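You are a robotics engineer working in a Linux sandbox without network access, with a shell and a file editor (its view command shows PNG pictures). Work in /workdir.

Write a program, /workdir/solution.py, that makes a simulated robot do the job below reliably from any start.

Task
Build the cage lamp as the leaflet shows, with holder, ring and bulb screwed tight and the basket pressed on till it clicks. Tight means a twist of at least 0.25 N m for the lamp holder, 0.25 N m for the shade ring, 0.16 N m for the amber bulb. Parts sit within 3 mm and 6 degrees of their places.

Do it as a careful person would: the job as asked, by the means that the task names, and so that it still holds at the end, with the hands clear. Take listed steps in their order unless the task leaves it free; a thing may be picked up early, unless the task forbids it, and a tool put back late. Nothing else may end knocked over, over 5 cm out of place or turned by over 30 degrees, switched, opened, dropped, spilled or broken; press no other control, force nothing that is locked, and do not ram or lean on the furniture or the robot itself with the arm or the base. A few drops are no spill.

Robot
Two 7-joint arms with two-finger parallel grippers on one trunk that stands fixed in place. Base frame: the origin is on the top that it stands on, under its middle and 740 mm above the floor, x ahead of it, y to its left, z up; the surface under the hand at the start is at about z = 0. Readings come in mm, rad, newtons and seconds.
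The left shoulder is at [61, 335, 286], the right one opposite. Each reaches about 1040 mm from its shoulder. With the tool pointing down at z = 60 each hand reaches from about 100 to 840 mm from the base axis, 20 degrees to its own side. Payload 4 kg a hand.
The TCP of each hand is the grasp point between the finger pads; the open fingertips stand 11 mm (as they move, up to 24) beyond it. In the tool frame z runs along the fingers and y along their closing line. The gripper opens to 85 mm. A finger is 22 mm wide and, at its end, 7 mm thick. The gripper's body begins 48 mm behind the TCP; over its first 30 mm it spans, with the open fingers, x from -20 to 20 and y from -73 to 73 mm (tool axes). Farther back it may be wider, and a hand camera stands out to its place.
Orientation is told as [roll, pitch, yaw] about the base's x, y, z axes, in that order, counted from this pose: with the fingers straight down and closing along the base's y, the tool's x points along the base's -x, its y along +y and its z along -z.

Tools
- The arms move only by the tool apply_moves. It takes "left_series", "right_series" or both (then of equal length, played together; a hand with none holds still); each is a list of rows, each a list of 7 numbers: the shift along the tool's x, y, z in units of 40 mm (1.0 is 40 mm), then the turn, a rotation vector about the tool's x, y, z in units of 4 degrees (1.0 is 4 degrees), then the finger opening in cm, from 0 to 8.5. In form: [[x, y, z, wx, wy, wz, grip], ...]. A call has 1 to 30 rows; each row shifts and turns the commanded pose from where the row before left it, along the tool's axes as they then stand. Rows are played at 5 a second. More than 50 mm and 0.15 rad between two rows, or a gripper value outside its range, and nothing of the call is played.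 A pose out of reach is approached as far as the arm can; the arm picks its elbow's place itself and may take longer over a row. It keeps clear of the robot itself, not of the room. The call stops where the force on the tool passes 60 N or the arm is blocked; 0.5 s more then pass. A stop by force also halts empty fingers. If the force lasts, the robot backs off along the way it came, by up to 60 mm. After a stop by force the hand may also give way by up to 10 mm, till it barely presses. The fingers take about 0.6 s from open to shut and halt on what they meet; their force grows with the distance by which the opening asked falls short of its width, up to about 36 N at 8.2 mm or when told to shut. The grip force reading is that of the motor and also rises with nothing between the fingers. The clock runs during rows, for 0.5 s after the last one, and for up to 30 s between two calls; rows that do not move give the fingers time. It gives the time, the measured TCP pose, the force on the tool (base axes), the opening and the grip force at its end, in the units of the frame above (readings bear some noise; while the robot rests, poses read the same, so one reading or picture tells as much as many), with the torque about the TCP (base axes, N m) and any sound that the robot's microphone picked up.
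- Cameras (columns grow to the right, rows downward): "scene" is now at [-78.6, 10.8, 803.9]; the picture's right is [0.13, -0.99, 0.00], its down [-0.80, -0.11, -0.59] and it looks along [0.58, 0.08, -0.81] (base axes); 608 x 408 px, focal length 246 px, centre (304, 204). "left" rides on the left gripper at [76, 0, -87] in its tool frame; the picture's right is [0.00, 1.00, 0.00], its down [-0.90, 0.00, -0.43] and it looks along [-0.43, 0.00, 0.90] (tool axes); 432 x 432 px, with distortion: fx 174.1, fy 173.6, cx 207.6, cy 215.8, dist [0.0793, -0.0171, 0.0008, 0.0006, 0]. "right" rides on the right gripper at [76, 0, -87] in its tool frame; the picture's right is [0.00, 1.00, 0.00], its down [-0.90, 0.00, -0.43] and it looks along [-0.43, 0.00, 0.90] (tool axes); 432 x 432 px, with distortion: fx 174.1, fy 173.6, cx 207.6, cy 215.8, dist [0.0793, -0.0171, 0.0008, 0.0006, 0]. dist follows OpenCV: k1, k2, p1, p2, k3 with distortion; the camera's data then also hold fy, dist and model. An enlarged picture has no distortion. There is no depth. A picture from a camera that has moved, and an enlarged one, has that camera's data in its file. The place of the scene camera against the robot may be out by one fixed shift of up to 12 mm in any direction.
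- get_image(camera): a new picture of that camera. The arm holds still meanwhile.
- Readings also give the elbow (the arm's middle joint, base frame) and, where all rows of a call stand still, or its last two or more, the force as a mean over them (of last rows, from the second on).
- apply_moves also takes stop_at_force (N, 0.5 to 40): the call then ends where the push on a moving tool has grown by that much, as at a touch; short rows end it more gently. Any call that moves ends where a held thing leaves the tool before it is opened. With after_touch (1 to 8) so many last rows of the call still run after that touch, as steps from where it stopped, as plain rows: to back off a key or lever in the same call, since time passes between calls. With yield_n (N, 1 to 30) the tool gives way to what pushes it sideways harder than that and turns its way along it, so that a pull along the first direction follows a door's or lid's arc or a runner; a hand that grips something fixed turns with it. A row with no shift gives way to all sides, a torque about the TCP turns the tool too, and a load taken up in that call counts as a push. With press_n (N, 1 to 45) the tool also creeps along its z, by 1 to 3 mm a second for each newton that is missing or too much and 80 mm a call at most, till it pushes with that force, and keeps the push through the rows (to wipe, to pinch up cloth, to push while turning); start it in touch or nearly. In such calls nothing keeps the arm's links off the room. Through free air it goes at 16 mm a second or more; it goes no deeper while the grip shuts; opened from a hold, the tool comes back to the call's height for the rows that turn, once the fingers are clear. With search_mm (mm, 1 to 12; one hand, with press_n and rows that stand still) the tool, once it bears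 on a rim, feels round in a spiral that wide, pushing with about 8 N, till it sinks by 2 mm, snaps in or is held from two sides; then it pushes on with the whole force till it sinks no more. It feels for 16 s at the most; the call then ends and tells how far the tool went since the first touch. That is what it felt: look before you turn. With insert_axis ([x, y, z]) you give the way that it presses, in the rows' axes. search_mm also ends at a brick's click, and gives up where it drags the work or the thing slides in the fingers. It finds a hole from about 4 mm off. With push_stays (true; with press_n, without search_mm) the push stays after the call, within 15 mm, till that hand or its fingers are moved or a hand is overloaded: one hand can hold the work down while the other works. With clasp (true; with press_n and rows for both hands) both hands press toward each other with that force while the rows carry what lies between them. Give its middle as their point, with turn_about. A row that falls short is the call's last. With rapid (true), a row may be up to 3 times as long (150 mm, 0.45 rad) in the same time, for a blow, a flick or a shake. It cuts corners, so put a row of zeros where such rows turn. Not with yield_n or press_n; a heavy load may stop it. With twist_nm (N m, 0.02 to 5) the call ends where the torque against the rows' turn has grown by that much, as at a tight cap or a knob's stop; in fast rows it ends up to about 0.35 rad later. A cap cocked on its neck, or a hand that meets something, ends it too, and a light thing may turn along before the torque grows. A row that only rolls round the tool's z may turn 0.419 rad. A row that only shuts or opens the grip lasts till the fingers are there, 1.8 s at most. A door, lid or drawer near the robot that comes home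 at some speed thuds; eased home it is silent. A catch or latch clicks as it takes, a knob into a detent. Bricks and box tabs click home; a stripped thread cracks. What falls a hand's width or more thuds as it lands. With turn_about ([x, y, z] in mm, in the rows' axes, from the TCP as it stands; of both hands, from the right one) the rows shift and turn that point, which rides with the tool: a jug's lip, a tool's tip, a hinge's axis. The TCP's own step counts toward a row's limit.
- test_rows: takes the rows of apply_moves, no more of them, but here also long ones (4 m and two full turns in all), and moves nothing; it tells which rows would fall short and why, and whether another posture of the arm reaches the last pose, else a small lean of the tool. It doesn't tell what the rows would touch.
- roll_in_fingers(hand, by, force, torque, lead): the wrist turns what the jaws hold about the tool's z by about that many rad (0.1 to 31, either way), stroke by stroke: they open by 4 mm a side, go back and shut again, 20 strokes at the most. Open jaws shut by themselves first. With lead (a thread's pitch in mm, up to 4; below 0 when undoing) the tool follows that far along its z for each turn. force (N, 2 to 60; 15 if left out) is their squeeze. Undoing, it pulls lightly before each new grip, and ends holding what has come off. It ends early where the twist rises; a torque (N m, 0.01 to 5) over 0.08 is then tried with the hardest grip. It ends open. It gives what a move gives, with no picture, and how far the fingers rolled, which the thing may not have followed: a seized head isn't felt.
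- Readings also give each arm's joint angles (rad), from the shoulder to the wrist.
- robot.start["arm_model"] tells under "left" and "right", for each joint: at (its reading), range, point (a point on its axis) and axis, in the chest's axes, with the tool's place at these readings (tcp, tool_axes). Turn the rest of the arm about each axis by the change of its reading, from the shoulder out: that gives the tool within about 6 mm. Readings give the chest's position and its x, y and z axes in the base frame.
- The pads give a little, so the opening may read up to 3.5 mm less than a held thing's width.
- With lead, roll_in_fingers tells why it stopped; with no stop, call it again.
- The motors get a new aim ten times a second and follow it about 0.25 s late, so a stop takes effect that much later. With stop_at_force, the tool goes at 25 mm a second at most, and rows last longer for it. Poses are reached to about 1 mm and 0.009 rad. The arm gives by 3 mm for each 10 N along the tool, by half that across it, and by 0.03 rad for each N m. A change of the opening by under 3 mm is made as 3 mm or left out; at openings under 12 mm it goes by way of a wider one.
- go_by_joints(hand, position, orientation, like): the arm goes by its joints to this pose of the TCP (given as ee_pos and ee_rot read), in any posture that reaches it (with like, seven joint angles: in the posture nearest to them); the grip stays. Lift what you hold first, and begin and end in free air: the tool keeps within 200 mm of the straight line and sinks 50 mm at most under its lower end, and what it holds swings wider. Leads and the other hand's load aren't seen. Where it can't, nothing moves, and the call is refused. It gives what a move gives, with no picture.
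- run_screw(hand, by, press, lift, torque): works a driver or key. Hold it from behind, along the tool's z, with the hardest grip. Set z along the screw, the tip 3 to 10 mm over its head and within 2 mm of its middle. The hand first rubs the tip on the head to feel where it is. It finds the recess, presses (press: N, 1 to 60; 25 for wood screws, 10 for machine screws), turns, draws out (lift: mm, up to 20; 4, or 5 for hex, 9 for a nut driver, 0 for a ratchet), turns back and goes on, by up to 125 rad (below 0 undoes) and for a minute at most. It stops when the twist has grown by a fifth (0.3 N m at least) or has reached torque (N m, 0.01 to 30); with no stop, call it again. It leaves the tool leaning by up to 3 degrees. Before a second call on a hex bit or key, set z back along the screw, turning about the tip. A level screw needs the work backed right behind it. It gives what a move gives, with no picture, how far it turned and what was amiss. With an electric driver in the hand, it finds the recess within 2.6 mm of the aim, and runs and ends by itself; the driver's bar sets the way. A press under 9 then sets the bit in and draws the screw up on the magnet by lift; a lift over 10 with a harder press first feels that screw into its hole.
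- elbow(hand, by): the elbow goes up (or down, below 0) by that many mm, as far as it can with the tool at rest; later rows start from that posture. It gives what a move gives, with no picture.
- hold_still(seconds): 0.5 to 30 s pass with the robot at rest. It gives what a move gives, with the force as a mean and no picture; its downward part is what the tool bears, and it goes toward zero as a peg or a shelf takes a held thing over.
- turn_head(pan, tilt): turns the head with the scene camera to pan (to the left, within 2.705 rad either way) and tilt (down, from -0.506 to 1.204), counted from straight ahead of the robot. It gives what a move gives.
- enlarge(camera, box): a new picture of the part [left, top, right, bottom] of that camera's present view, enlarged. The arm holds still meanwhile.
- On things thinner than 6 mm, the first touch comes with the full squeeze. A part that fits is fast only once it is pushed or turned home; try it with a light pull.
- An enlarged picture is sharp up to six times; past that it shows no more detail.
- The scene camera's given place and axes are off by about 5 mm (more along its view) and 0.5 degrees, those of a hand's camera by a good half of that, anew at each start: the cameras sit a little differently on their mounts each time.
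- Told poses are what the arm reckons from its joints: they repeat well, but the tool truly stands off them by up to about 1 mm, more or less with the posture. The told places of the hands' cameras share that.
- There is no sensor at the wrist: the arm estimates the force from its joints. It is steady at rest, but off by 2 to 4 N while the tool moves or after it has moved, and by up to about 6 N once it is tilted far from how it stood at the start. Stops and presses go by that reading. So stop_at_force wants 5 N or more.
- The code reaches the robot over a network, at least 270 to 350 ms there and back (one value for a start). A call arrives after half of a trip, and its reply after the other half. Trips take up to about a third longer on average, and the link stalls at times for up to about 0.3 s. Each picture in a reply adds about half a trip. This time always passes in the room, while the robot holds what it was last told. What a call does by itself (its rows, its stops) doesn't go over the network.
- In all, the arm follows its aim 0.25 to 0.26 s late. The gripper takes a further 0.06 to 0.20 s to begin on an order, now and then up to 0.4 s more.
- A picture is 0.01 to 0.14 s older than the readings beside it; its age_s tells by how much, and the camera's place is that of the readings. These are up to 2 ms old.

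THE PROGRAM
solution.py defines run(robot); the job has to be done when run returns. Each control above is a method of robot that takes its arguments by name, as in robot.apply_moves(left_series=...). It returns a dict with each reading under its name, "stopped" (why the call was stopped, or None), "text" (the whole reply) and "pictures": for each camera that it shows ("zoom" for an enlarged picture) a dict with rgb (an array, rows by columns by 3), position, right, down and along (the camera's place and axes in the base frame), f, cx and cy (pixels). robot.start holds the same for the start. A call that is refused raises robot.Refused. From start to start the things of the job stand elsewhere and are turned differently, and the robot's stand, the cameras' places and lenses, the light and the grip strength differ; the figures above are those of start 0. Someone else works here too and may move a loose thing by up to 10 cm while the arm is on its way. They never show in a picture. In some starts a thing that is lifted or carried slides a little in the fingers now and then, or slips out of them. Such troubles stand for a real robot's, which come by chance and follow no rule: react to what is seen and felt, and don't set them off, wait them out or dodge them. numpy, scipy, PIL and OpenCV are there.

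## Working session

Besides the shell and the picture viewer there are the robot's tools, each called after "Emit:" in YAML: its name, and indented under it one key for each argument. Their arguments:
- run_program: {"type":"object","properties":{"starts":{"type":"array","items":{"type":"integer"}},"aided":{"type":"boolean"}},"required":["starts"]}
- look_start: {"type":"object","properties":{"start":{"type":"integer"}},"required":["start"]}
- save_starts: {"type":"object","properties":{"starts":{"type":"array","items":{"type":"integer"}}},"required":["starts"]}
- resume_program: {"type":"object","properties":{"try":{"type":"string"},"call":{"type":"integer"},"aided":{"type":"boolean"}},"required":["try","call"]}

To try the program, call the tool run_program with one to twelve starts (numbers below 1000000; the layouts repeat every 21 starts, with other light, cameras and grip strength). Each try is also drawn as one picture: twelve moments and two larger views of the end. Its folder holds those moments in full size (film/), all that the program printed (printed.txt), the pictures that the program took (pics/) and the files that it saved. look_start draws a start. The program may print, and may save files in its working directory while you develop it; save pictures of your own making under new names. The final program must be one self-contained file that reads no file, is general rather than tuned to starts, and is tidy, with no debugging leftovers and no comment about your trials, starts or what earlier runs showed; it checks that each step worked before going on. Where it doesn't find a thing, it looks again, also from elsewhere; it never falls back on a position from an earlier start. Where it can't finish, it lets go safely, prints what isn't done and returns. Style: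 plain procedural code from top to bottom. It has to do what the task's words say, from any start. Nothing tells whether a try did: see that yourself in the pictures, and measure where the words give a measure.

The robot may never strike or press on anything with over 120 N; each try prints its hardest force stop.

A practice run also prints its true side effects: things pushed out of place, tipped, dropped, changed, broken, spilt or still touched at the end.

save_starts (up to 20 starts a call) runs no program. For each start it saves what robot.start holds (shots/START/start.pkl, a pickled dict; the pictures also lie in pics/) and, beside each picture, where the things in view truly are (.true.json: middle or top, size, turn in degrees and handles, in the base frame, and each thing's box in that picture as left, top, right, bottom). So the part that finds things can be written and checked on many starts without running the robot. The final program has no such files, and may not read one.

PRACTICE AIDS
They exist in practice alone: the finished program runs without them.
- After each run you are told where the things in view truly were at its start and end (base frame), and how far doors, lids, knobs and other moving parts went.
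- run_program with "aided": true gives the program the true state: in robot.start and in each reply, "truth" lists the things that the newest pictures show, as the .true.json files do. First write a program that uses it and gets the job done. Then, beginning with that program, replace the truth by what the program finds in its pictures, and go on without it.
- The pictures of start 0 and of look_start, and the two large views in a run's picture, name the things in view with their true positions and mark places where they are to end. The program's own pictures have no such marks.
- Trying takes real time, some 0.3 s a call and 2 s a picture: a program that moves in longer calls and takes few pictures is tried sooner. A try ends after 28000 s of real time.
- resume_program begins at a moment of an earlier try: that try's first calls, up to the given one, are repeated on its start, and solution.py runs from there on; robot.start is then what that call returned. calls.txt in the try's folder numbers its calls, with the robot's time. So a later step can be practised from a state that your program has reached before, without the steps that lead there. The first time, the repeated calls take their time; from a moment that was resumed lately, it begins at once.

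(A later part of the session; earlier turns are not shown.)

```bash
# ---------------------------------------------------------------- knowing where things are

def note(name, pose):
    """Keep a thing's pose, and with a board's those of the pegs or the nest on it."""
    W["poses"][name] = pose
    fittings = {"stem board": {"1 peg": 80, "2 peg": 10, "3 peg": -70}, "bulb board": {"nest": 70}}
    for fitting, x in fittings.get(name, {}).items():
        W["poses"][fitting] = place(pose, (x, -115, BOARD_TOP)), np.eye(3)


def remoteness(point):
    """How much less a find counts for lying far from the boards."""
    boards = [distance(name, pose, point) for name, pose in W["poses"].items() if kind(name) == "board"]
    return 0.4 * ramp(min(boards, default=0), 100, 400)


def find(view, name, centre, reach):
    """The likeliest place of a thing in a wide picture as (match, pose), leaving out places where it proved not to be."""
    found = [(value - remoteness(pose[0]), pose) for (value, pose), *_ in search(view, name, centre, reach, 4)
             if all(np.linalg.norm(middle(name, pose) - point) > 30 for point in W["not at"].get(name, ()))]
    return max(found, key=lambda f: f[0], default=(0.0, None))


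def survey_table():
    """Find the base, the leaflet, the boards and the parts in the head's picture."""
    view, centre = scene_view(), np.array([480.0, 0, 0])
    for name in ("lamp", "leaflet"):
        value, pose = find(view, name, centre, 560)
        if value < 0.3:
            raise Trouble(f"the {name} is not to be seen")
        note(name, nudge(view, name, pose, 8)[1])
    note("lamp", with_spokes(view, "lamp", W["poses"]["lamp"]))
    boards = [nudge(view, "board", found[0][1], 10)[1] for found in search(view, "board", centre, 560, 2)]
    for name, pose in zip(("stem board", "bulb board"), sorted(boards, key=lambda pose: pose[0][1])):
        note(name, pose)
    for name in ("crown", "basket", "holder", "bulb", "ring", "cup", "stem"):
        value, pose = find(view, name, centre, 560)
        if value > 0.3:
            note(name, pose)


def seek(name):
    """Look all over for a thing that is not where it was thought to be: from the head, then with the hands."""
    last = W["poses"].pop(name, None)
    park()
    value, pose = find(scene_view(), name, np.array([480.0, 0, 0]), 560)
    points = [np.array([x, y, 0.0]) for x in (550, 250, 800) for y in (-300, 0, 300)]
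    points.sort(key=lambda point: np.linalg.norm(point - last[0]) if last else 0)
    for point in points:
        hand, view_pose = plan_look(point, 400) if value < 0.45 else (None, None)
        if hand:
            travel(hand, view_pose)
            value, pose = find(hand_view(hand), name, point, 260)
    if value < 0.45:
        raise Trouble(f"the {name} is nowhere to be seen")
    note(name, pose)


def update_neighbours(view, name):
    """Set right the poses of the things around a part, as far as a wide picture shows them."""
    for other, pose in list(W["poses"].items()):
        if other in (name, "leaflet", "nest") or kind(other) == "peg":
            continue
        if distance(other, pose, middle(name, W["poses"][name])) > 150:
            continue
        points = place(pose, template(other, local(pose, view["eye"][0]))[0])
        if sample(view["clear"], project(view, points)).mean() > 0.5:
            value, better = nudge(view, other, pose, 10)
            if value < 0.25 and other in STEPS:
                value, better = find(view, other, pose[0], 130)
            if value > 0.4 and other != "lamp":
                note(other, better)


def locate(hand, name):
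    """Measure a loose part from where the hand is; tells whether it was there or nearby."""
    wide, centre = hand_view(hand), middle(name, W["poses"][name])
    update_neighbours(wide, name)
    finds = [found[0] for found in search(wide, name, centre, 150)]
    finds.sort(key=lambda f: 0.15 * (np.linalg.norm(middle(name, f[1]) - centre) > 30) - f[0])
    for value, pose in finds[:2]:
        if value > 0.25:
            close = hand_view(hand, middle(name, pose), W["shapes"][name]["size"] * 1.15 + 10)
            quality, pose = measure(close, name, middle(name, pose))
            if quality > 0.65:
                note(name, pose)
                return True
    return False


def lamp_view(hand, point, half):
    """A close picture in which what the hand holds is marked."""
    view = hand_view(hand, point, half)
    for loop in W["shapes"][W["held"][0]]["loops"] if W["held"] else ():
        if loop[:, 0].max() < 60:
            hide(view, rim_points(W["held"][0], compose(tool(hand), W["held"][1]), loop))
    return view


def locate_lamp(hand):
    """Measure where the lamp stands, from where the hand is; returns the picture."""
    size = W["shapes"]["lamp"]["corners"][:, 0].max() * 1.15 + 10
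    for wider in (False, True):
        pose = W["poses"]["lamp"]
        if wider:
            value, found = find(lamp_view(hand, None, 0), "lamp", pose[0], 150)
            pose = found[0] if found else pose[0], pose[1]
        view = lamp_view(hand, middle("lamp", pose), size)
        value, pose = nudge(view, "lamp", pose, 12)
        share, pose = fit(view, "lamp", pose, [3, 3, 0, 0, 0, 0], start=2.5)
        if share + 0.5 * value > 0.6:
            note("lamp", pose)
            return view
    raise Trouble("the lamp is not where it stood")


def calibrate(hand):
    """Find how the hand's camera sits on its mount, from views of the bare base from all around."""
    views = []
    for step, (x, z) in enumerate([(0, 110), (70, 200), (-50, 130)] * 2):
        bearing = np.radians(-30 - 60 * step if hand == "left" else -30 + 60 * (step + 1))
        axes = about_z(bearing) @ DOWN_TOOL
        pose = on_lamp(42)[0] - axes @ [x, 0, z], axes
        if hand_gaps(pose[0][None], axes[None], hand_points(85))[0] < 20:
            continue
        try:
            travel(hand, pose)
        except Trouble:
            continue
        if hand not in W["table"]:
            hand_view(hand)
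        view = locate_lamp(hand)
        seen = fit(view, "lamp", W["poses"]["lamp"], [3, 3, 6, 0, 0, 0], start=1.5)[1]
        views.append((view["told"], local(view["eye"], seen[0] + 42 * UP)))

    def errors(x):
        misses = [local(compose(told, (x[:3], turn(x[3:6]))), np.r_[x[6:], 42]) - point for told, point in views]
        weighed = [miss - 0.7 * (miss @ unit(point)) * unit(point) for miss, (_, point) in zip(misses, views)]
        return np.r_[np.ravel(weighed) / 0.4, x[:3] / 3, x[3:6] / 0.005]

    x = least_squares(errors, np.r_[np.zeros(6), W["poses"]["lamp"][0][:2]], loss="soft_l1", f_scale=2).x
    W["mount"][hand] = x[:3], turn(x[3:6])
    note("lamp", (np.r_[x[6:], 0], W["poses"]["lamp"][1]))


def see_in_hand(hand, name, held):
    """The pose in the hand of a part that is thought to be held like this; None if it isn't seen there."""
    now = tool(hand)
    expected = compose(now, held)
    view = hand_view(hand, middle(name, expected), W["shapes"][name]["size"] * 1.1 + 8)
    pads = place(now, UP * 15)
    spins = [turn(now[1][:, 1] * a) for a in np.radians([0, -8, 8, -16, 16, -25, 25])]
    poses = [(pads + spin @ (expected[0] - pads), spin @ expected[1]) for spin in spins]
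    shifts = grid(np.zeros(3), 18, 1.5)[:, [0, 2, 1]] @ now[1].T
    table = scores(view, name, poses, shifts) - 0.004 * np.linalg.norm(shifts, axis=1)
    results = [fit(view, name, expected, [2, 1.5, 0.7, 0.01, 0.015, 0.02 * (name == "crown")], now[1], 2.5)]
    for i in np.argsort(-table.max(1))[:3]:
        results.append(fit(view, name, (poses[i][0] + shifts[table[i].argmax()], poses[i][1]),
                           [3, 1.5, 4, 0.01, 0.1, 0.02 * (name == "crown")], now[1], 2.5))
    values = [share + 0.5 * scores(view, name, [pose], np.zeros((1, 3)))[0, 0] for share, pose in results]
    best = int(np.argmax(np.array(values) + [0.08, 0, 0, 0]))
    return compose(inverse(now), results[best][1]) if values[best] > 0.55 else None


# ---------------------------------------------------------------- handling

def take(name):
    """Look at a part, take it, and lift it gently; returns the hand."""
    shunned, seen_from = W["shunned"].setdefault(name, []), None
    for _ in range(8):
        if name not in W["poses"]:
            seek(name)
        plan = plan_take(name, shunned)
        if plan:
            hand, pose, width, held = plan
            hover = pose[0] - 90 * pose[1][:, 2], pose[1]
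            if seen_from == hand and np.linalg.norm(hover[0] - tool(hand)[0]) < 35 and angle_between(
                    hover[1], tool(hand)[1]) < 0.3:
                break
        else:
            (hand, hover), width = plan_look(middle(name, W["poses"][name]), 260 + 20 * len(shunned)), 60
            if not hand or seen_from:
                raise Trouble(f"no way was found to take the {name}")
        grip(hand, width)
        travel(hand, hover)
        seen_from = hand if locate(hand, name) else None
        if not seen_from:
            W["not at"].setdefault(name, []).append(middle(name, W["poses"][name]))
            seek(name)
    else:
        raise Trouble(f"the {name} could not be approached")
    W["not at"][name] = []
    grip(hand, width)
    line(hand, *hover)
    line(hand, pose[0] - 45 * pose[1][:, 2])
    feel(hand, pose[0])
    short = np.linalg.norm(tool(hand)[0] - pose[0])
    held = see_in_hand(hand, name, compose(inverse(tool(hand)), compose(pose, held)))
    if short > 4 or held is None:
        shunned.append(pose)
        raise Trouble(f"the fingers did not get around the {name}")
    grip(hand, 0)
    if abs(opening(hand) - GRIPS[name][0]) > 3 or opening(hand) < 1.5:
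        shunned.append(pose)
        grip(hand, width)
        raise Trouble(f"the fingers did not close on the {name} as they should")
    W["held"] = name, held
    del W["poses"][name]
    line(hand, W["aim"][hand][0] + 20 * UP, speed=14)
    line(hand, W["aim"][hand][0] + 40 * UP, speed=40)
    check_hold(hand)
    return hand


def check_hold(hand):
    """Look at how the part now sits in the fingers."""
    name, held = W["held"]
    W["held"] = name, see_in_hand(hand, name, held) or held


def let_go(hand, width):
    """Open the fingers where the part rests, and draw them back."""
    name, held = W["held"]
    W["held"], W["poses"][name] = None, compose(tool(hand), held)
    grip(hand, width)
    back_off(hand, 90)


def set_down(hand):
    """Set what the hand holds on a free place."""
    pose, width = plan_rest(hand, *W["held"])
    travel(hand, (pose[0] + 50 * UP, pose[1]))
    feel(hand, pose[0] - 12 * UP, 5)
    let_go(hand, width)


def underside(hand):
    return place(tool(hand), W["held"][1][0])[2]


def over_lamp(hand, height):
    """The tool's pose that has the held part upright over the lamp at a height, turned as little as can be."""
    name, held = W["held"]
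    now = compose(W["aim"][hand], held)
    if name in SPOKES:
        target = min(turns(name, on_lamp(height)), key=lambda pose: angle_between(pose[1], now[1]))
    else:
        target = on_lamp(height)[0], Rot.align_vectors([UP], [now[1][:, 2]])[0].as_matrix() @ now[1]
    return compose(target, inverse(held))


def put_on(hand):
    """Lower the held part onto the lamp till it rests where it should; tells whether the way it is held allows that."""
    name, held = W["held"]
    rest, top = STEPS[name][0], W["shapes"]["lamp"]["corners"][:, 1].max()
    options = rate([hand], name, [held], turns(name, on_lamp(rest)))
    if not options or not may_go_on(name, np.degrees(np.arccos(-held[1][2, 2]))):
        return False
    _, _, _, pose, W["release"] = options[0]
    travel(hand, (pose[0] + UP * (top + 35 - rest), pose[1]))
    for _ in range(4):
        check_hold(hand)
        view = locate_lamp(hand)
        if name == "crown":
            note("lamp", with_spokes(view, "lamp", W["poses"]["lamp"]))
        hover = over_lamp(hand, top + 35)
        if np.linalg.norm(hover[0] - W["aim"][hand][0]) > 15:
            travel(hand, hover)
            continue
        line(hand, *hover)
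        line(hand, over_lamp(hand, max(rest + 8, ENTRIES[name] + 4))[0], speed=40)
        feel(hand, over_lamp(hand, rest - 6)[0])
        if underside(hand) > rest + 2:
            play(hand, [W["aim"][hand]] * 2, press_n=8, search_mm=4, insert_axis=(-UP @ tool(hand)[1]).tolist())
            W["aim"][hand] = tool(hand)
            feel(hand, W["aim"][hand][0] - UP * max(underside(hand) - rest + 6, 6), 5)
        if abs(underside(hand) - rest) < 3:
            return True
        line(hand, W["aim"][hand][0] + UP * (top + 35 - underside(hand)), speed=25)
    raise Trouble(f"the {name} would not go on")


def see_on_lamp(hand, name, height):
    """The pose of a part that should be on the lamp at about a height."""
    locate_lamp(hand)
    view = hand_view(hand, middle(name, on_lamp(height)), W["shapes"][name]["size"] * 1.15 + 10)
    share, pose = max((fit(view, name, on_lamp(height + rise), [0.7, 0.7, 3, 0.03, 0.03, 0]) for rise in (0, 4, -4)),
                      key=lambda result: result[0])
    return share, pose


def roll_room(hand):
    """How far the wrist can still roll clockwise, and back."""
    axes, frame = [values[0] for values in chain(hand, joints(hand))[1::2]]
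    q = joints(hand)[6] * np.sign(axes[6] @ frame[:, 2])
    return 2.9 - q, 2.9 + q


def roll(hand, angle, sink=0.0, step=0.4, **options):
    """Roll the tool clockwise about its z while it sinks."""
    position, axes = W["aim"][hand]
    count = int(np.ceil(abs(angle) / step))
    shares = np.arange(1, count + 1) / count
    return play(hand, [(position + axes[:, 2] * sink * s, axes @ about_z(angle * s)) for s in shares], **options)


def screw(hand, name):
    pass


def press_home(hand):
    pass


def add_to_lamp(name):
    """Count a part that is in its place as a piece of the lamp."""
    lamp, part, rise = W["shapes"]["lamp"], W["shapes"][name], np.array([0, STEPS[name][1]])
    W["shapes"]["lamp"] = make_shape(lamp["outlines"] + [(material, loop + rise) for material, loop in part["outlines"]],
                                     lamp["wires"] + [wire + rise for wire in part["wires"]])
    W["poses"].pop(name, None)


def begin(robot):
    """Take in the robot's make, and take both hands up and aside."""
    start = robot.start
    W.update({"robot": robot, "now": start, "held": None, "busy": None, "poses": {}, "table": {}, "not at": {},
              "shunned": {}, "arm": {}, "aim": {}, "grip": {}, "lens": {}, "parked": {}})
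    W["shapes"] = {name: make_shape(outlines, [SPOKES[name]] if name in SPOKES else [])
                   for name, outlines in PROFILES.items()}
    W["mount"] = {camera: (np.zeros(3), np.eye(3)) for camera in HANDS + ("scene",)}
    for hand in HANDS:
        arm = {key: np.array(value, float) for key, value in start["arm_model"][hand].items()}
        W["arm"][hand] = dict(arm, axis=unit(arm["axis"]), chest=np.array(start["chest position"], float))
        W["aim"][hand], W["grip"][hand] = tool(hand), 85.0
        view = make_view(hand, start["pictures"][hand])
        W["lens"][hand] = dict(f=view["f"], centre=view["centre"], dist=start["pictures"][hand]["dist"],
                               pose=compose(inverse(tool(hand)), view["told"]))
        W["parked"][hand] = postures(hand, *[part[None] for part in parking_pose(hand)])[0][0]


def clear_view():
    for hand in HANDS:
        line(hand, np.r_[W["aim"][hand][0][:2], 390.0])
        swing(hand, W["parked"][hand], parking_pose(hand))
    call("turn_head", pan=0.0, tilt=0.95)
E
sed -i 's|^# The threads: pitch|# The height of the underside at which a part on its way down may first meet the lamp.\nENTRIES = {"stem": 90, "cup": 90, "holder": 101, "crown": 140, "ring": 140, "bulb": 140, "basket": 156}\n# The threads: pitch|' dev/p1.py
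cat > dev/mock.py <<'E'
# kinematic dry run of the planner on the 21 layouts
exec(open('/workdir/dev/off.py').read()); exec(open('/workdir/dev/p3.py').read()); exec(open('/workdir/dev/p4.py').read())
class Rb: pass
def truth(s):
    d={}
    for c in ['scene','left','right']:
        for t in json.load(open(f'/workdir/shots/{s}/pics/000_{c}.true.json'))['things']: d[t['name']]=t
    return d
def setq(h,q):
    _,_,p,R=chain(h,q); W['now']=dict(W['now']); W['now'][h+'_joint angles']=q; W['now'][h+'_ee_pos']=p[0]; W['now'][h+'_ee_rot']=Rot.from_matrix(R[0]@DOWN_TOOL).as_euler('xyz'); W['aim'][h]=(p[0],R[0])
E
cat > /tmp/v.py <<'E'
exec(open('/workdir/dev/mock.py').read())
rb=Rb(); rb.start=pickle.load(open('shots/0/start.pkl','rb')); begin(rb)
print(W['parked'],len(hand_points(40)))
for h in HANDS: setq(h,W['parked'][h]); print(chain(h,W['parked'][h])[0][0,3])
for n in GRIPS: print(n,len(holds(n)),sorted({w[0] for w in holds(n)}))
d=truth(0)
for n,k in NAMES.items():
    t=d[k]; c=np.array(t['centre'],float); R=about_z(np.radians(t['yaw']))
    if n=='bulb': R=R@turn([-np.pi/2*-1,0,0]); note(n,levelled((c-R@SH[n]['middle'],R))); print(R[:,2])
    else: note(n,(np.r_[c[:2],9 if n in GRIPS else 0],R))
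for n in STEPS:
    t=time.time(); h,pose,w,held=plan_take(n,[]); print(n,h,pose[0].round(),pose[1][:,2].round(2),pose[1][:,0].round(2),w,held[0].round(1),'%.1fs'%(time.time()-t),postures(h,pose[0][None],pose[1][None])[0].round(2))
    t=time.time(); r=plan_route(h,(pose[0]-90*pose[1][:,2],pose[1])); print('  route',len(r),'%.1fs'%(time.time()-t)); t=time.time()
    try: print('  rest',plan_rest(h,n,held)[0][0].round(),'%.1fs'%(time.time()-t))
    except Trouble as e: print(e)
    add_to_lamp(n)
E
python3 /tmp/v.py
```

```text
{'left': array([-0.38768799, -0.02814836,  0.27709029,  1.61983357,  0.00766757,
        1.5488595 ,  0.66455592]), 'right': array([-0.38816481, -0.0277421 ,  0.27734721,  1.61948974,  0.00755052,
        1.54865079,  0.66516801])} 536
[ 48.3891126  331.51739266 706.44262907]
[  48.58972291 -331.32604756  706.43410573]
stem 57 [0, 15, 30, 45, 60, 75, 90, 105, 120, 135]
cup 57 [0, 15, 30, 45, 60, 75, 90, 105, 120, 135]
holder 45 [0, 15, 30, 45, 60, 75, 90, 105]
crown 2 [0]
ring 57 [0, 15, 30, 45, 60, 75, 90, 105, 120, 135]
bulb 57 [0, 15, 30, 45, 60, 75, 90, 105, 120, 135]
basket 8 [0, 15, 30]
[-9.96194698e-01  8.71557427e-02  2.22044605e-16]
stem right [ 647. -128.   47.] [ 0.  0. -1.] [0.36 0.93 0.  ] 40.0 [ 0.   0.  37.5] 2.4s [[ 0.29  0.99 -0.08  1.12  0.08  1.03  0.83]]
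  route 1 0.0s
  rest [370. 140.  38.] 0.4s
cup right [ 630. -211.   33.] [ 0.  0. -1.] [0.91 0.41 0.  ] 72.0 [ 0.   0.  23.9] 1.4s [[ 0.18  0.93 -0.05  1.32  0.05  0.9   0.18]]
  route 1 0.0s
  rest [370. 140.  24.] 0.4s
holder right [ 644. -328.   67.] [ 0.  0. -1.] [0.95 0.31 0.  ] 60.0 [ 0.   0.  57.8] 2.0s [[ 0.    0.88  0.01  1.29 -0.01  0.97  0.32]]
  route 1 0.0s
  rest [370. 140.  58.] 0.2s
crown right [ 497. -339.   66.] [ 0.  0. -1.] [0.91 0.41 0.  ] 23.0 [  0.  -87.5  56.6] 0.2s [[-0.02  0.63  0.    1.87 -0.    0.65  0.44]]
  route 1 0.0s
  rest [ 546. -284.   66.] 0.0s
ring left [635. 251.  31.] [ 0.  0. -1.] [-0.07 -1.    0.  ] 74.0 [ 0.   0.  22.5] 1.0s [[ 0.12  0.93 -0.03  1.32  0.03  0.89  1.48]]
  route 1 0.0s
  rest [610. 160.  22.] 0.1s
bulb left [600. 319.  43.] [ 0.26 -0.02 -0.97] [ 0.96 -0.08  0.26] 65.0 [66.6  0.  29. ] 1.0s [[-0.01  0.73 -0.02  1.8  -0.02  0.35  0.1 ]]
  route 1 0.0s
  rest [ 481. -201.   42.] 0.1s
basket left [450. 303. 124.] [ 0.  0. -1.] [ 0.85 -0.53  0.  ] 44.0 [  0.    0.  115.3] 0.2s [[ 0.04  0.44 -0.03  1.96  0.02  0.74  0.47]]
  route 1 0.0s
there is no place to set the basket down
```

```bash
cd /workdir; ls; ls dev runs; wc -l dev/*.py; cat dev/p1.py
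```

```text
dev
pics
runs
shots
solution.py
src
start0
tab.py
dev:
core1.py
e1.py
e2.py
e3.py
fit1.py
geo.py
kin0.py
lib0.py
mock.py
mont.py
off.py
p1.py
p2.py
p3.py
p4.py

runs:
002_start1
004_start0
005_start0
006_start0
007_start0
008_start0
009_start0
010_start0
011_start0
012_start1
012_start12
012_start16
012_start19
012_start20
012_start7
013_start0
013_start21
013_start42
014_start0
014_start42
014_start63
014_start84
015_start105
015_start21
015_start63
015_start84
  136 dev/core1.py
   55 dev/e1.py
  103 dev/e2.py
   19 dev/e3.py
   81 dev/fit1.py
   57 dev/geo.py
   29 dev/kin0.py
   48 dev/lib0.py
   10 dev/mock.py
   10 dev/mont.py
   21 dev/off.py
  221 dev/p1.py
  375 dev/p2.py
  354 dev/p3.py
  345 dev/p4.py
 1864 total
"""Build the cage lamp: stem, cup, holder, crown, ring, bulb and basket, in that order.

Lengths are in mm and angles in rad. A pose is a pair (origin, axes) in the base frame; a part's origin is the
middle of its underside, its z is its axis and its x points along a spoke (on the lamp: toward a screw).
"""
import cv2
import numpy as np
from scipy.optimize import least_squares
from scipy.spatial.transform import Rotation as Rot

HANDS = ("left", "right")
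UP = np.array([0.0, 0.0, 1.0])
DOWN_TOOL = np.diag([-1.0, 1.0, -1.0])
CAMERA_AT = np.array([76.0, 0.0, -87.0])
BOARD_TOP = 9.0
BLACK, WHITE, BRASS, AMBER, WOOD = range(5)

# The turned things, each as closed outlines of (radius, height) with their material.
PROFILES = {
    "lamp": [(BLACK, [(0, 20), (55, 20), (55, 39.5), (52.5, 42), (0, 42)]),
             (WHITE, [(0, 42), (4.9, 42), (4.9, 87), (4.1, 90), (0, 90)])],
    "stem": [(BRASS, [(6.6, 0), (10, 0), (10, 36), (6.6, 36), (5.5, 33.6), (5.5, 2.4)])],
    "cup": [(BLACK, [(5.5, 0), (26, 0), (26, 23), (23.4, 23), (22.5, 3), (5.5, 3)])],
    "holder": [(WHITE, [(5, 0), (19.5, 0), (19.5, 25.2), (27.6, 25.2), (27.6, 27.3), (20.2, 27.3), (20.2, 52.2),
                        (18.5, 56.4), (15, 56.4), (13.8, 54), (13.8, 32.6), (0, 32.6), (0, 10), (5, 10)]),
               (BRASS, [(13.2, 33), (14.6, 33), (14.6, 53), (13.2, 53)])],
    "crown": [(BLACK, [(20.8, 0), (36.1, 0), (36.1, 2.1), (20.8, 2.1)]),
              (BLACK, [(86.3, 27.5), (88.8, 27.5), (88.8, 42.9), (86.3, 42.9)])],
    "ring": [(BRASS, [(21.7, 0), (27, 0), (27, 13), (21.7, 13), (20.4, 10.1), (20.4, 2.9)])],
    "bulb": [(BRASS, [(0, 0), (5, 0), (12.6, 7.6), (12.6, 26.6), (0, 26.6)]),
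             (AMBER, [(0, 26.6), (12.6, 26.6), (14.1, 35.8), (22.6, 55.9), (22.6, 82), (19.1, 90.9), (11.2, 96.9),
                      (0, 99)])],
    "basket": [(BLACK, [(89.5, 0), (93.2, 0), (93.2, 11.8), (85, 11.8), (85, 8), (89.5, 8)]),
               (BLACK, [(68, 82), (68, 84), (67, 85), (65, 85), (64, 84), (64, 82), (65, 81), (67, 81)]),
               (BRASS, [(0, 81), (12, 81), (12, 102), (10, 104), (0, 104)])],
    "peg": [(BRASS, [(0, 0), (3.5, 0), (3.5, 12), (0, 12)])],
    "nest": [(WOOD, [(14.5, 0), (22.5, 0), (22.5, 18), (14.5, 18)])],
}
# The path of each of the six wire spokes.
SPOKES = {"crown": [(36, 2), (62, 5), (87, 29)], "basket": [(90, 11), (95, 45), (66, 83), (12, 85)]}
# The flat-sided things, as half their width and their corners (y, z) seen from the side.
BLOCKS = {
    "lamp": (80, [(-80, 0), (80, 0), (80, 20), (-80, 20)]),
    "board": (120, [(-160, 0), (160, 0), (160, 9), (-160, 9)]),
    "leaflet": (220, [(-110, 0), (110, 0), (70, 275), (45, 275)]),
}
# The tilts in degrees at which a loose part comes to rest.
RESTS = {"lamp": (0,), "stem": (0, 50, 90), "cup": (0, 18, 90, 180), "holder": (0, 71, 107, 180), "crown": (0, 180),
         "ring": (0, 14), "bulb": (90, 75, 105, 0), "basket": (0,)}

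# How a part is held: its width there, the spot (y, z) between the pads, and how far the fingertips may go past it.
GRIPS = {"stem": (20, (0, 24), (11, 6, 1)), "cup": (52, (0, 14), (11, 7, 3)), "holder": (40, (0, 46), (11, 6, 1)),
         "crown": (3, (87.5, 38), (10, 6)), "ring": (54, (0, 9), (7, 4.5, 2)), "bulb": (45, (0, 69), (11, 6, 1)),
         "basket": (24, (0, 99), (8, 5))}
# The parts in the leaflet's order: the height of the underside where each comes to rest when put on, and at the end.
STEPS = {"stem": (42, 42), "cup": (78, 78), "holder": (86, 82), "crown": (112, 112), "ring": (122, 114.3),
         "bulb": (125, 116), "basket": (149.5, 148)}
# The height of the underside at which a part on its way down may first meet the lamp.
ENTRIES = {"stem": 90, "cup": 90, "holder": 101, "crown": 140, "ring": 140, "bulb": 140, "basket": 156}
# The threads: pitch, the twist in N m to which they are tightened, and the height of the fingertips on the part.
THREADS = {"holder": (1.0, 0.4, 36), "ring": (2.4, 0.4, 6), "bulb": (3.6, 0.26, 60)}

W = {}


class Trouble(Exception):
    """A step did not work."""


# ---------------------------------------------------------------- geometry

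def unit(v):
    v = np.asarray(v, float)
    return v / np.maximum(np.linalg.norm(v, axis=-1, keepdims=True), 1e-9)


def turn(vector):
    return Rot.from_rotvec(vector).as_matrix()


def about_z(angle):
    return turn(UP * angle)


def angle_between(A, B):
    return Rot.from_matrix(A.T @ B).magnitude()


def compose(a, b):
    return a[0] + a[1] @ b[0], a[1] @ b[1]


def inverse(pose):
    return -pose[0] @ pose[1], pose[1].T


def place(pose, points):
    return pose[0] + np.asarray(points, float) @ pose[1].T


def local(pose, points):
    return (points - pose[0]) @ pose[1]


def tilt(pose):
    return np.arccos(np.clip(pose[1][2, 2], -1, 1))


def heading(pose):
    return np.arctan2(pose[1][1, 0], pose[1][0, 0])


def grid(centre, reach, pitch):
    """Points of a level square grid within reach of the centre."""
    steps = np.arange(-int(reach / pitch), int(reach / pitch) + 1) * pitch
    x, y = [a.ravel() for a in np.meshgrid(steps, steps)]
    return (centre + np.c_[x, y, 0 * x])[np.hypot(x, y) <= reach + 1e-6]


def along(corners, pitch):
    """Evenly spaced points on the line through the corners."""
    corners = np.asarray(corners, float)
    return np.vstack([np.linspace(a, b, int(np.ceil(np.linalg.norm(b - a) / pitch)) + 1)
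                      for a, b in zip(corners, corners[1:])])


def make_shape(outlines, wires):
    """Tables over (radius, height), in quarter mm: material, distance to the thing, and that with its spokes."""
    loops = [np.array(loop, float) for _, loop in outlines]
    corners = np.vstack(loops)
    radius, height = corners.max(0)
    paint = np.zeros((int(height + 80) * 4, int(radius + 50) * 4), np.uint8)
    for (material, _), loop in zip(outlines, loops):
        loop = np.where(loop[:, :1] == 0, loop - [2, 0], loop)
        cv2.fillPoly(paint, [np.round((loop + [0, 40]) * 4).astype(np.int32)], material + 1)
    bulk = paint.copy()
    for wire in wires:
        cv2.polylines(bulk, [np.round((np.array(wire) + [0, 40]) * 4).astype(np.int32)], False, 1, 16)
    outside, inside, around = [cv2.distanceTransform(mask.astype(np.uint8), cv2.DIST_L2, 5) / 4
                               for mask in (paint == 0, paint > 0, bulk == 0)]
    middle = (height + corners[:, 1].min()) / 2
    return dict(outlines=outlines, wires=wires, loops=loops, corners=corners, paint=paint, middle=UP * middle,
                skin=outside - np.maximum(inside - 0.25, 0), bulk=around - inside,
                size=np.linalg.norm(corners - [0, middle], axis=1).max())


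def lookup(table, points):
    """A shape's table at points in the shape's frame; past the table's rim the rest of the way is added."""
    r, z = np.hypot(points[..., 0], points[..., 1]) * 4, (points[..., 2] + 40) * 4
    col, row = np.minimum(r, table.shape[1] - 1), np.clip(z, 0, table.shape[0] - 1)
    return table[(row + 0.5).astype(int), (col + 0.5).astype(int)] + np.hypot(r - col, z - row) / 4


def kind(name):
    return name.split()[-1]


def middle(name, pose):
    return place(pose, W["shapes"][kind(name)]["middle"]) if kind(name) in W["shapes"] else pose[0]


def lowest(name, pose):
    """The height of a turned thing's lowest point."""
    corners = W["shapes"][name]["corners"]
    return pose[0][2] + (corners[:, 1] * np.cos(tilt(pose)) - corners[:, 0] * np.sin(tilt(pose))).min()


def distance(name, pose, points):
    """How far the points are from a thing."""
    inner = local(pose, points)
    far = np.full(points.shape[:-1], np.inf)
    if kind(name) in W["shapes"]:
        far = lookup(W["shapes"][kind(name)]["bulk"], inner)
    if kind(name) in BLOCKS:
        half, side = BLOCKS[kind(name)]
        normals = unit((np.roll(side, -1, 0) - side)[:, ::-1] * [1, -1])
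        across = (inner[..., 1:] @ normals.T - (normals * side).sum(1)).max(-1)
        far = np.minimum(far, np.maximum(across, np.abs(inner[..., 0]) - half))
    return far


def finger_reach(width):
    """How far the fingertips stand beyond the TCP at an opening."""
    return np.sqrt(56.7 ** 2 - (width / 2 - 5.5) ** 2) - 32


def hand_blocks(width):
    """The hand as blocks of eight corners in the tool frame: eight for the fingers, then palm, camera and wrist."""
    tip, y = finger_reach(width), width / 2
    finger = [(tip, -11, 11, y, y + 7), (tip - 12, -11, 11, y, y + 12), (tip - 38, -11, 11, y, y + 14),
              (tip - 55, -20, 20, y - 4, y + 31), (-94, -20, 20, 0, 66)]
    pairs = [(a, b, side) for side in (1, -1) for a, b in zip(finger, finger[1:])]
    for front, back, *span in ((-50, -98, -30, 30, -36, 36), (-80, -126, -52, 107, -21, 21),
                               (-126, -182, -42, 85, -45, 45), (-182, -310, -42, 42, -42, 42)):
        pairs.append(((front, *span), (back, *span), 1))
    return np.array([[(x, side * y, z) for z, x0, x1, y0, y1 in (a, b) for x in (x0, x1) for y in (y0, y1)]
                     for a, b, side in pairs])


# ---------------------------------------------------------------- readings

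def call(control, **args):
    reply = getattr(W["robot"], control)(**args)
    if "left_ee_pos" in reply:
        W["now"] = reply
    return reply


def tool(hand):
    return (np.array(W["now"][hand + "_ee_pos"], float),
            Rot.from_euler("xyz", W["now"][hand + "_ee_rot"]).as_matrix() @ DOWN_TOOL)


def joints(hand):
    return np.array(W["now"][hand + "_joint angles"], float)


def opening(hand):
    return W["now"][hand + "_gripper_width"]
```

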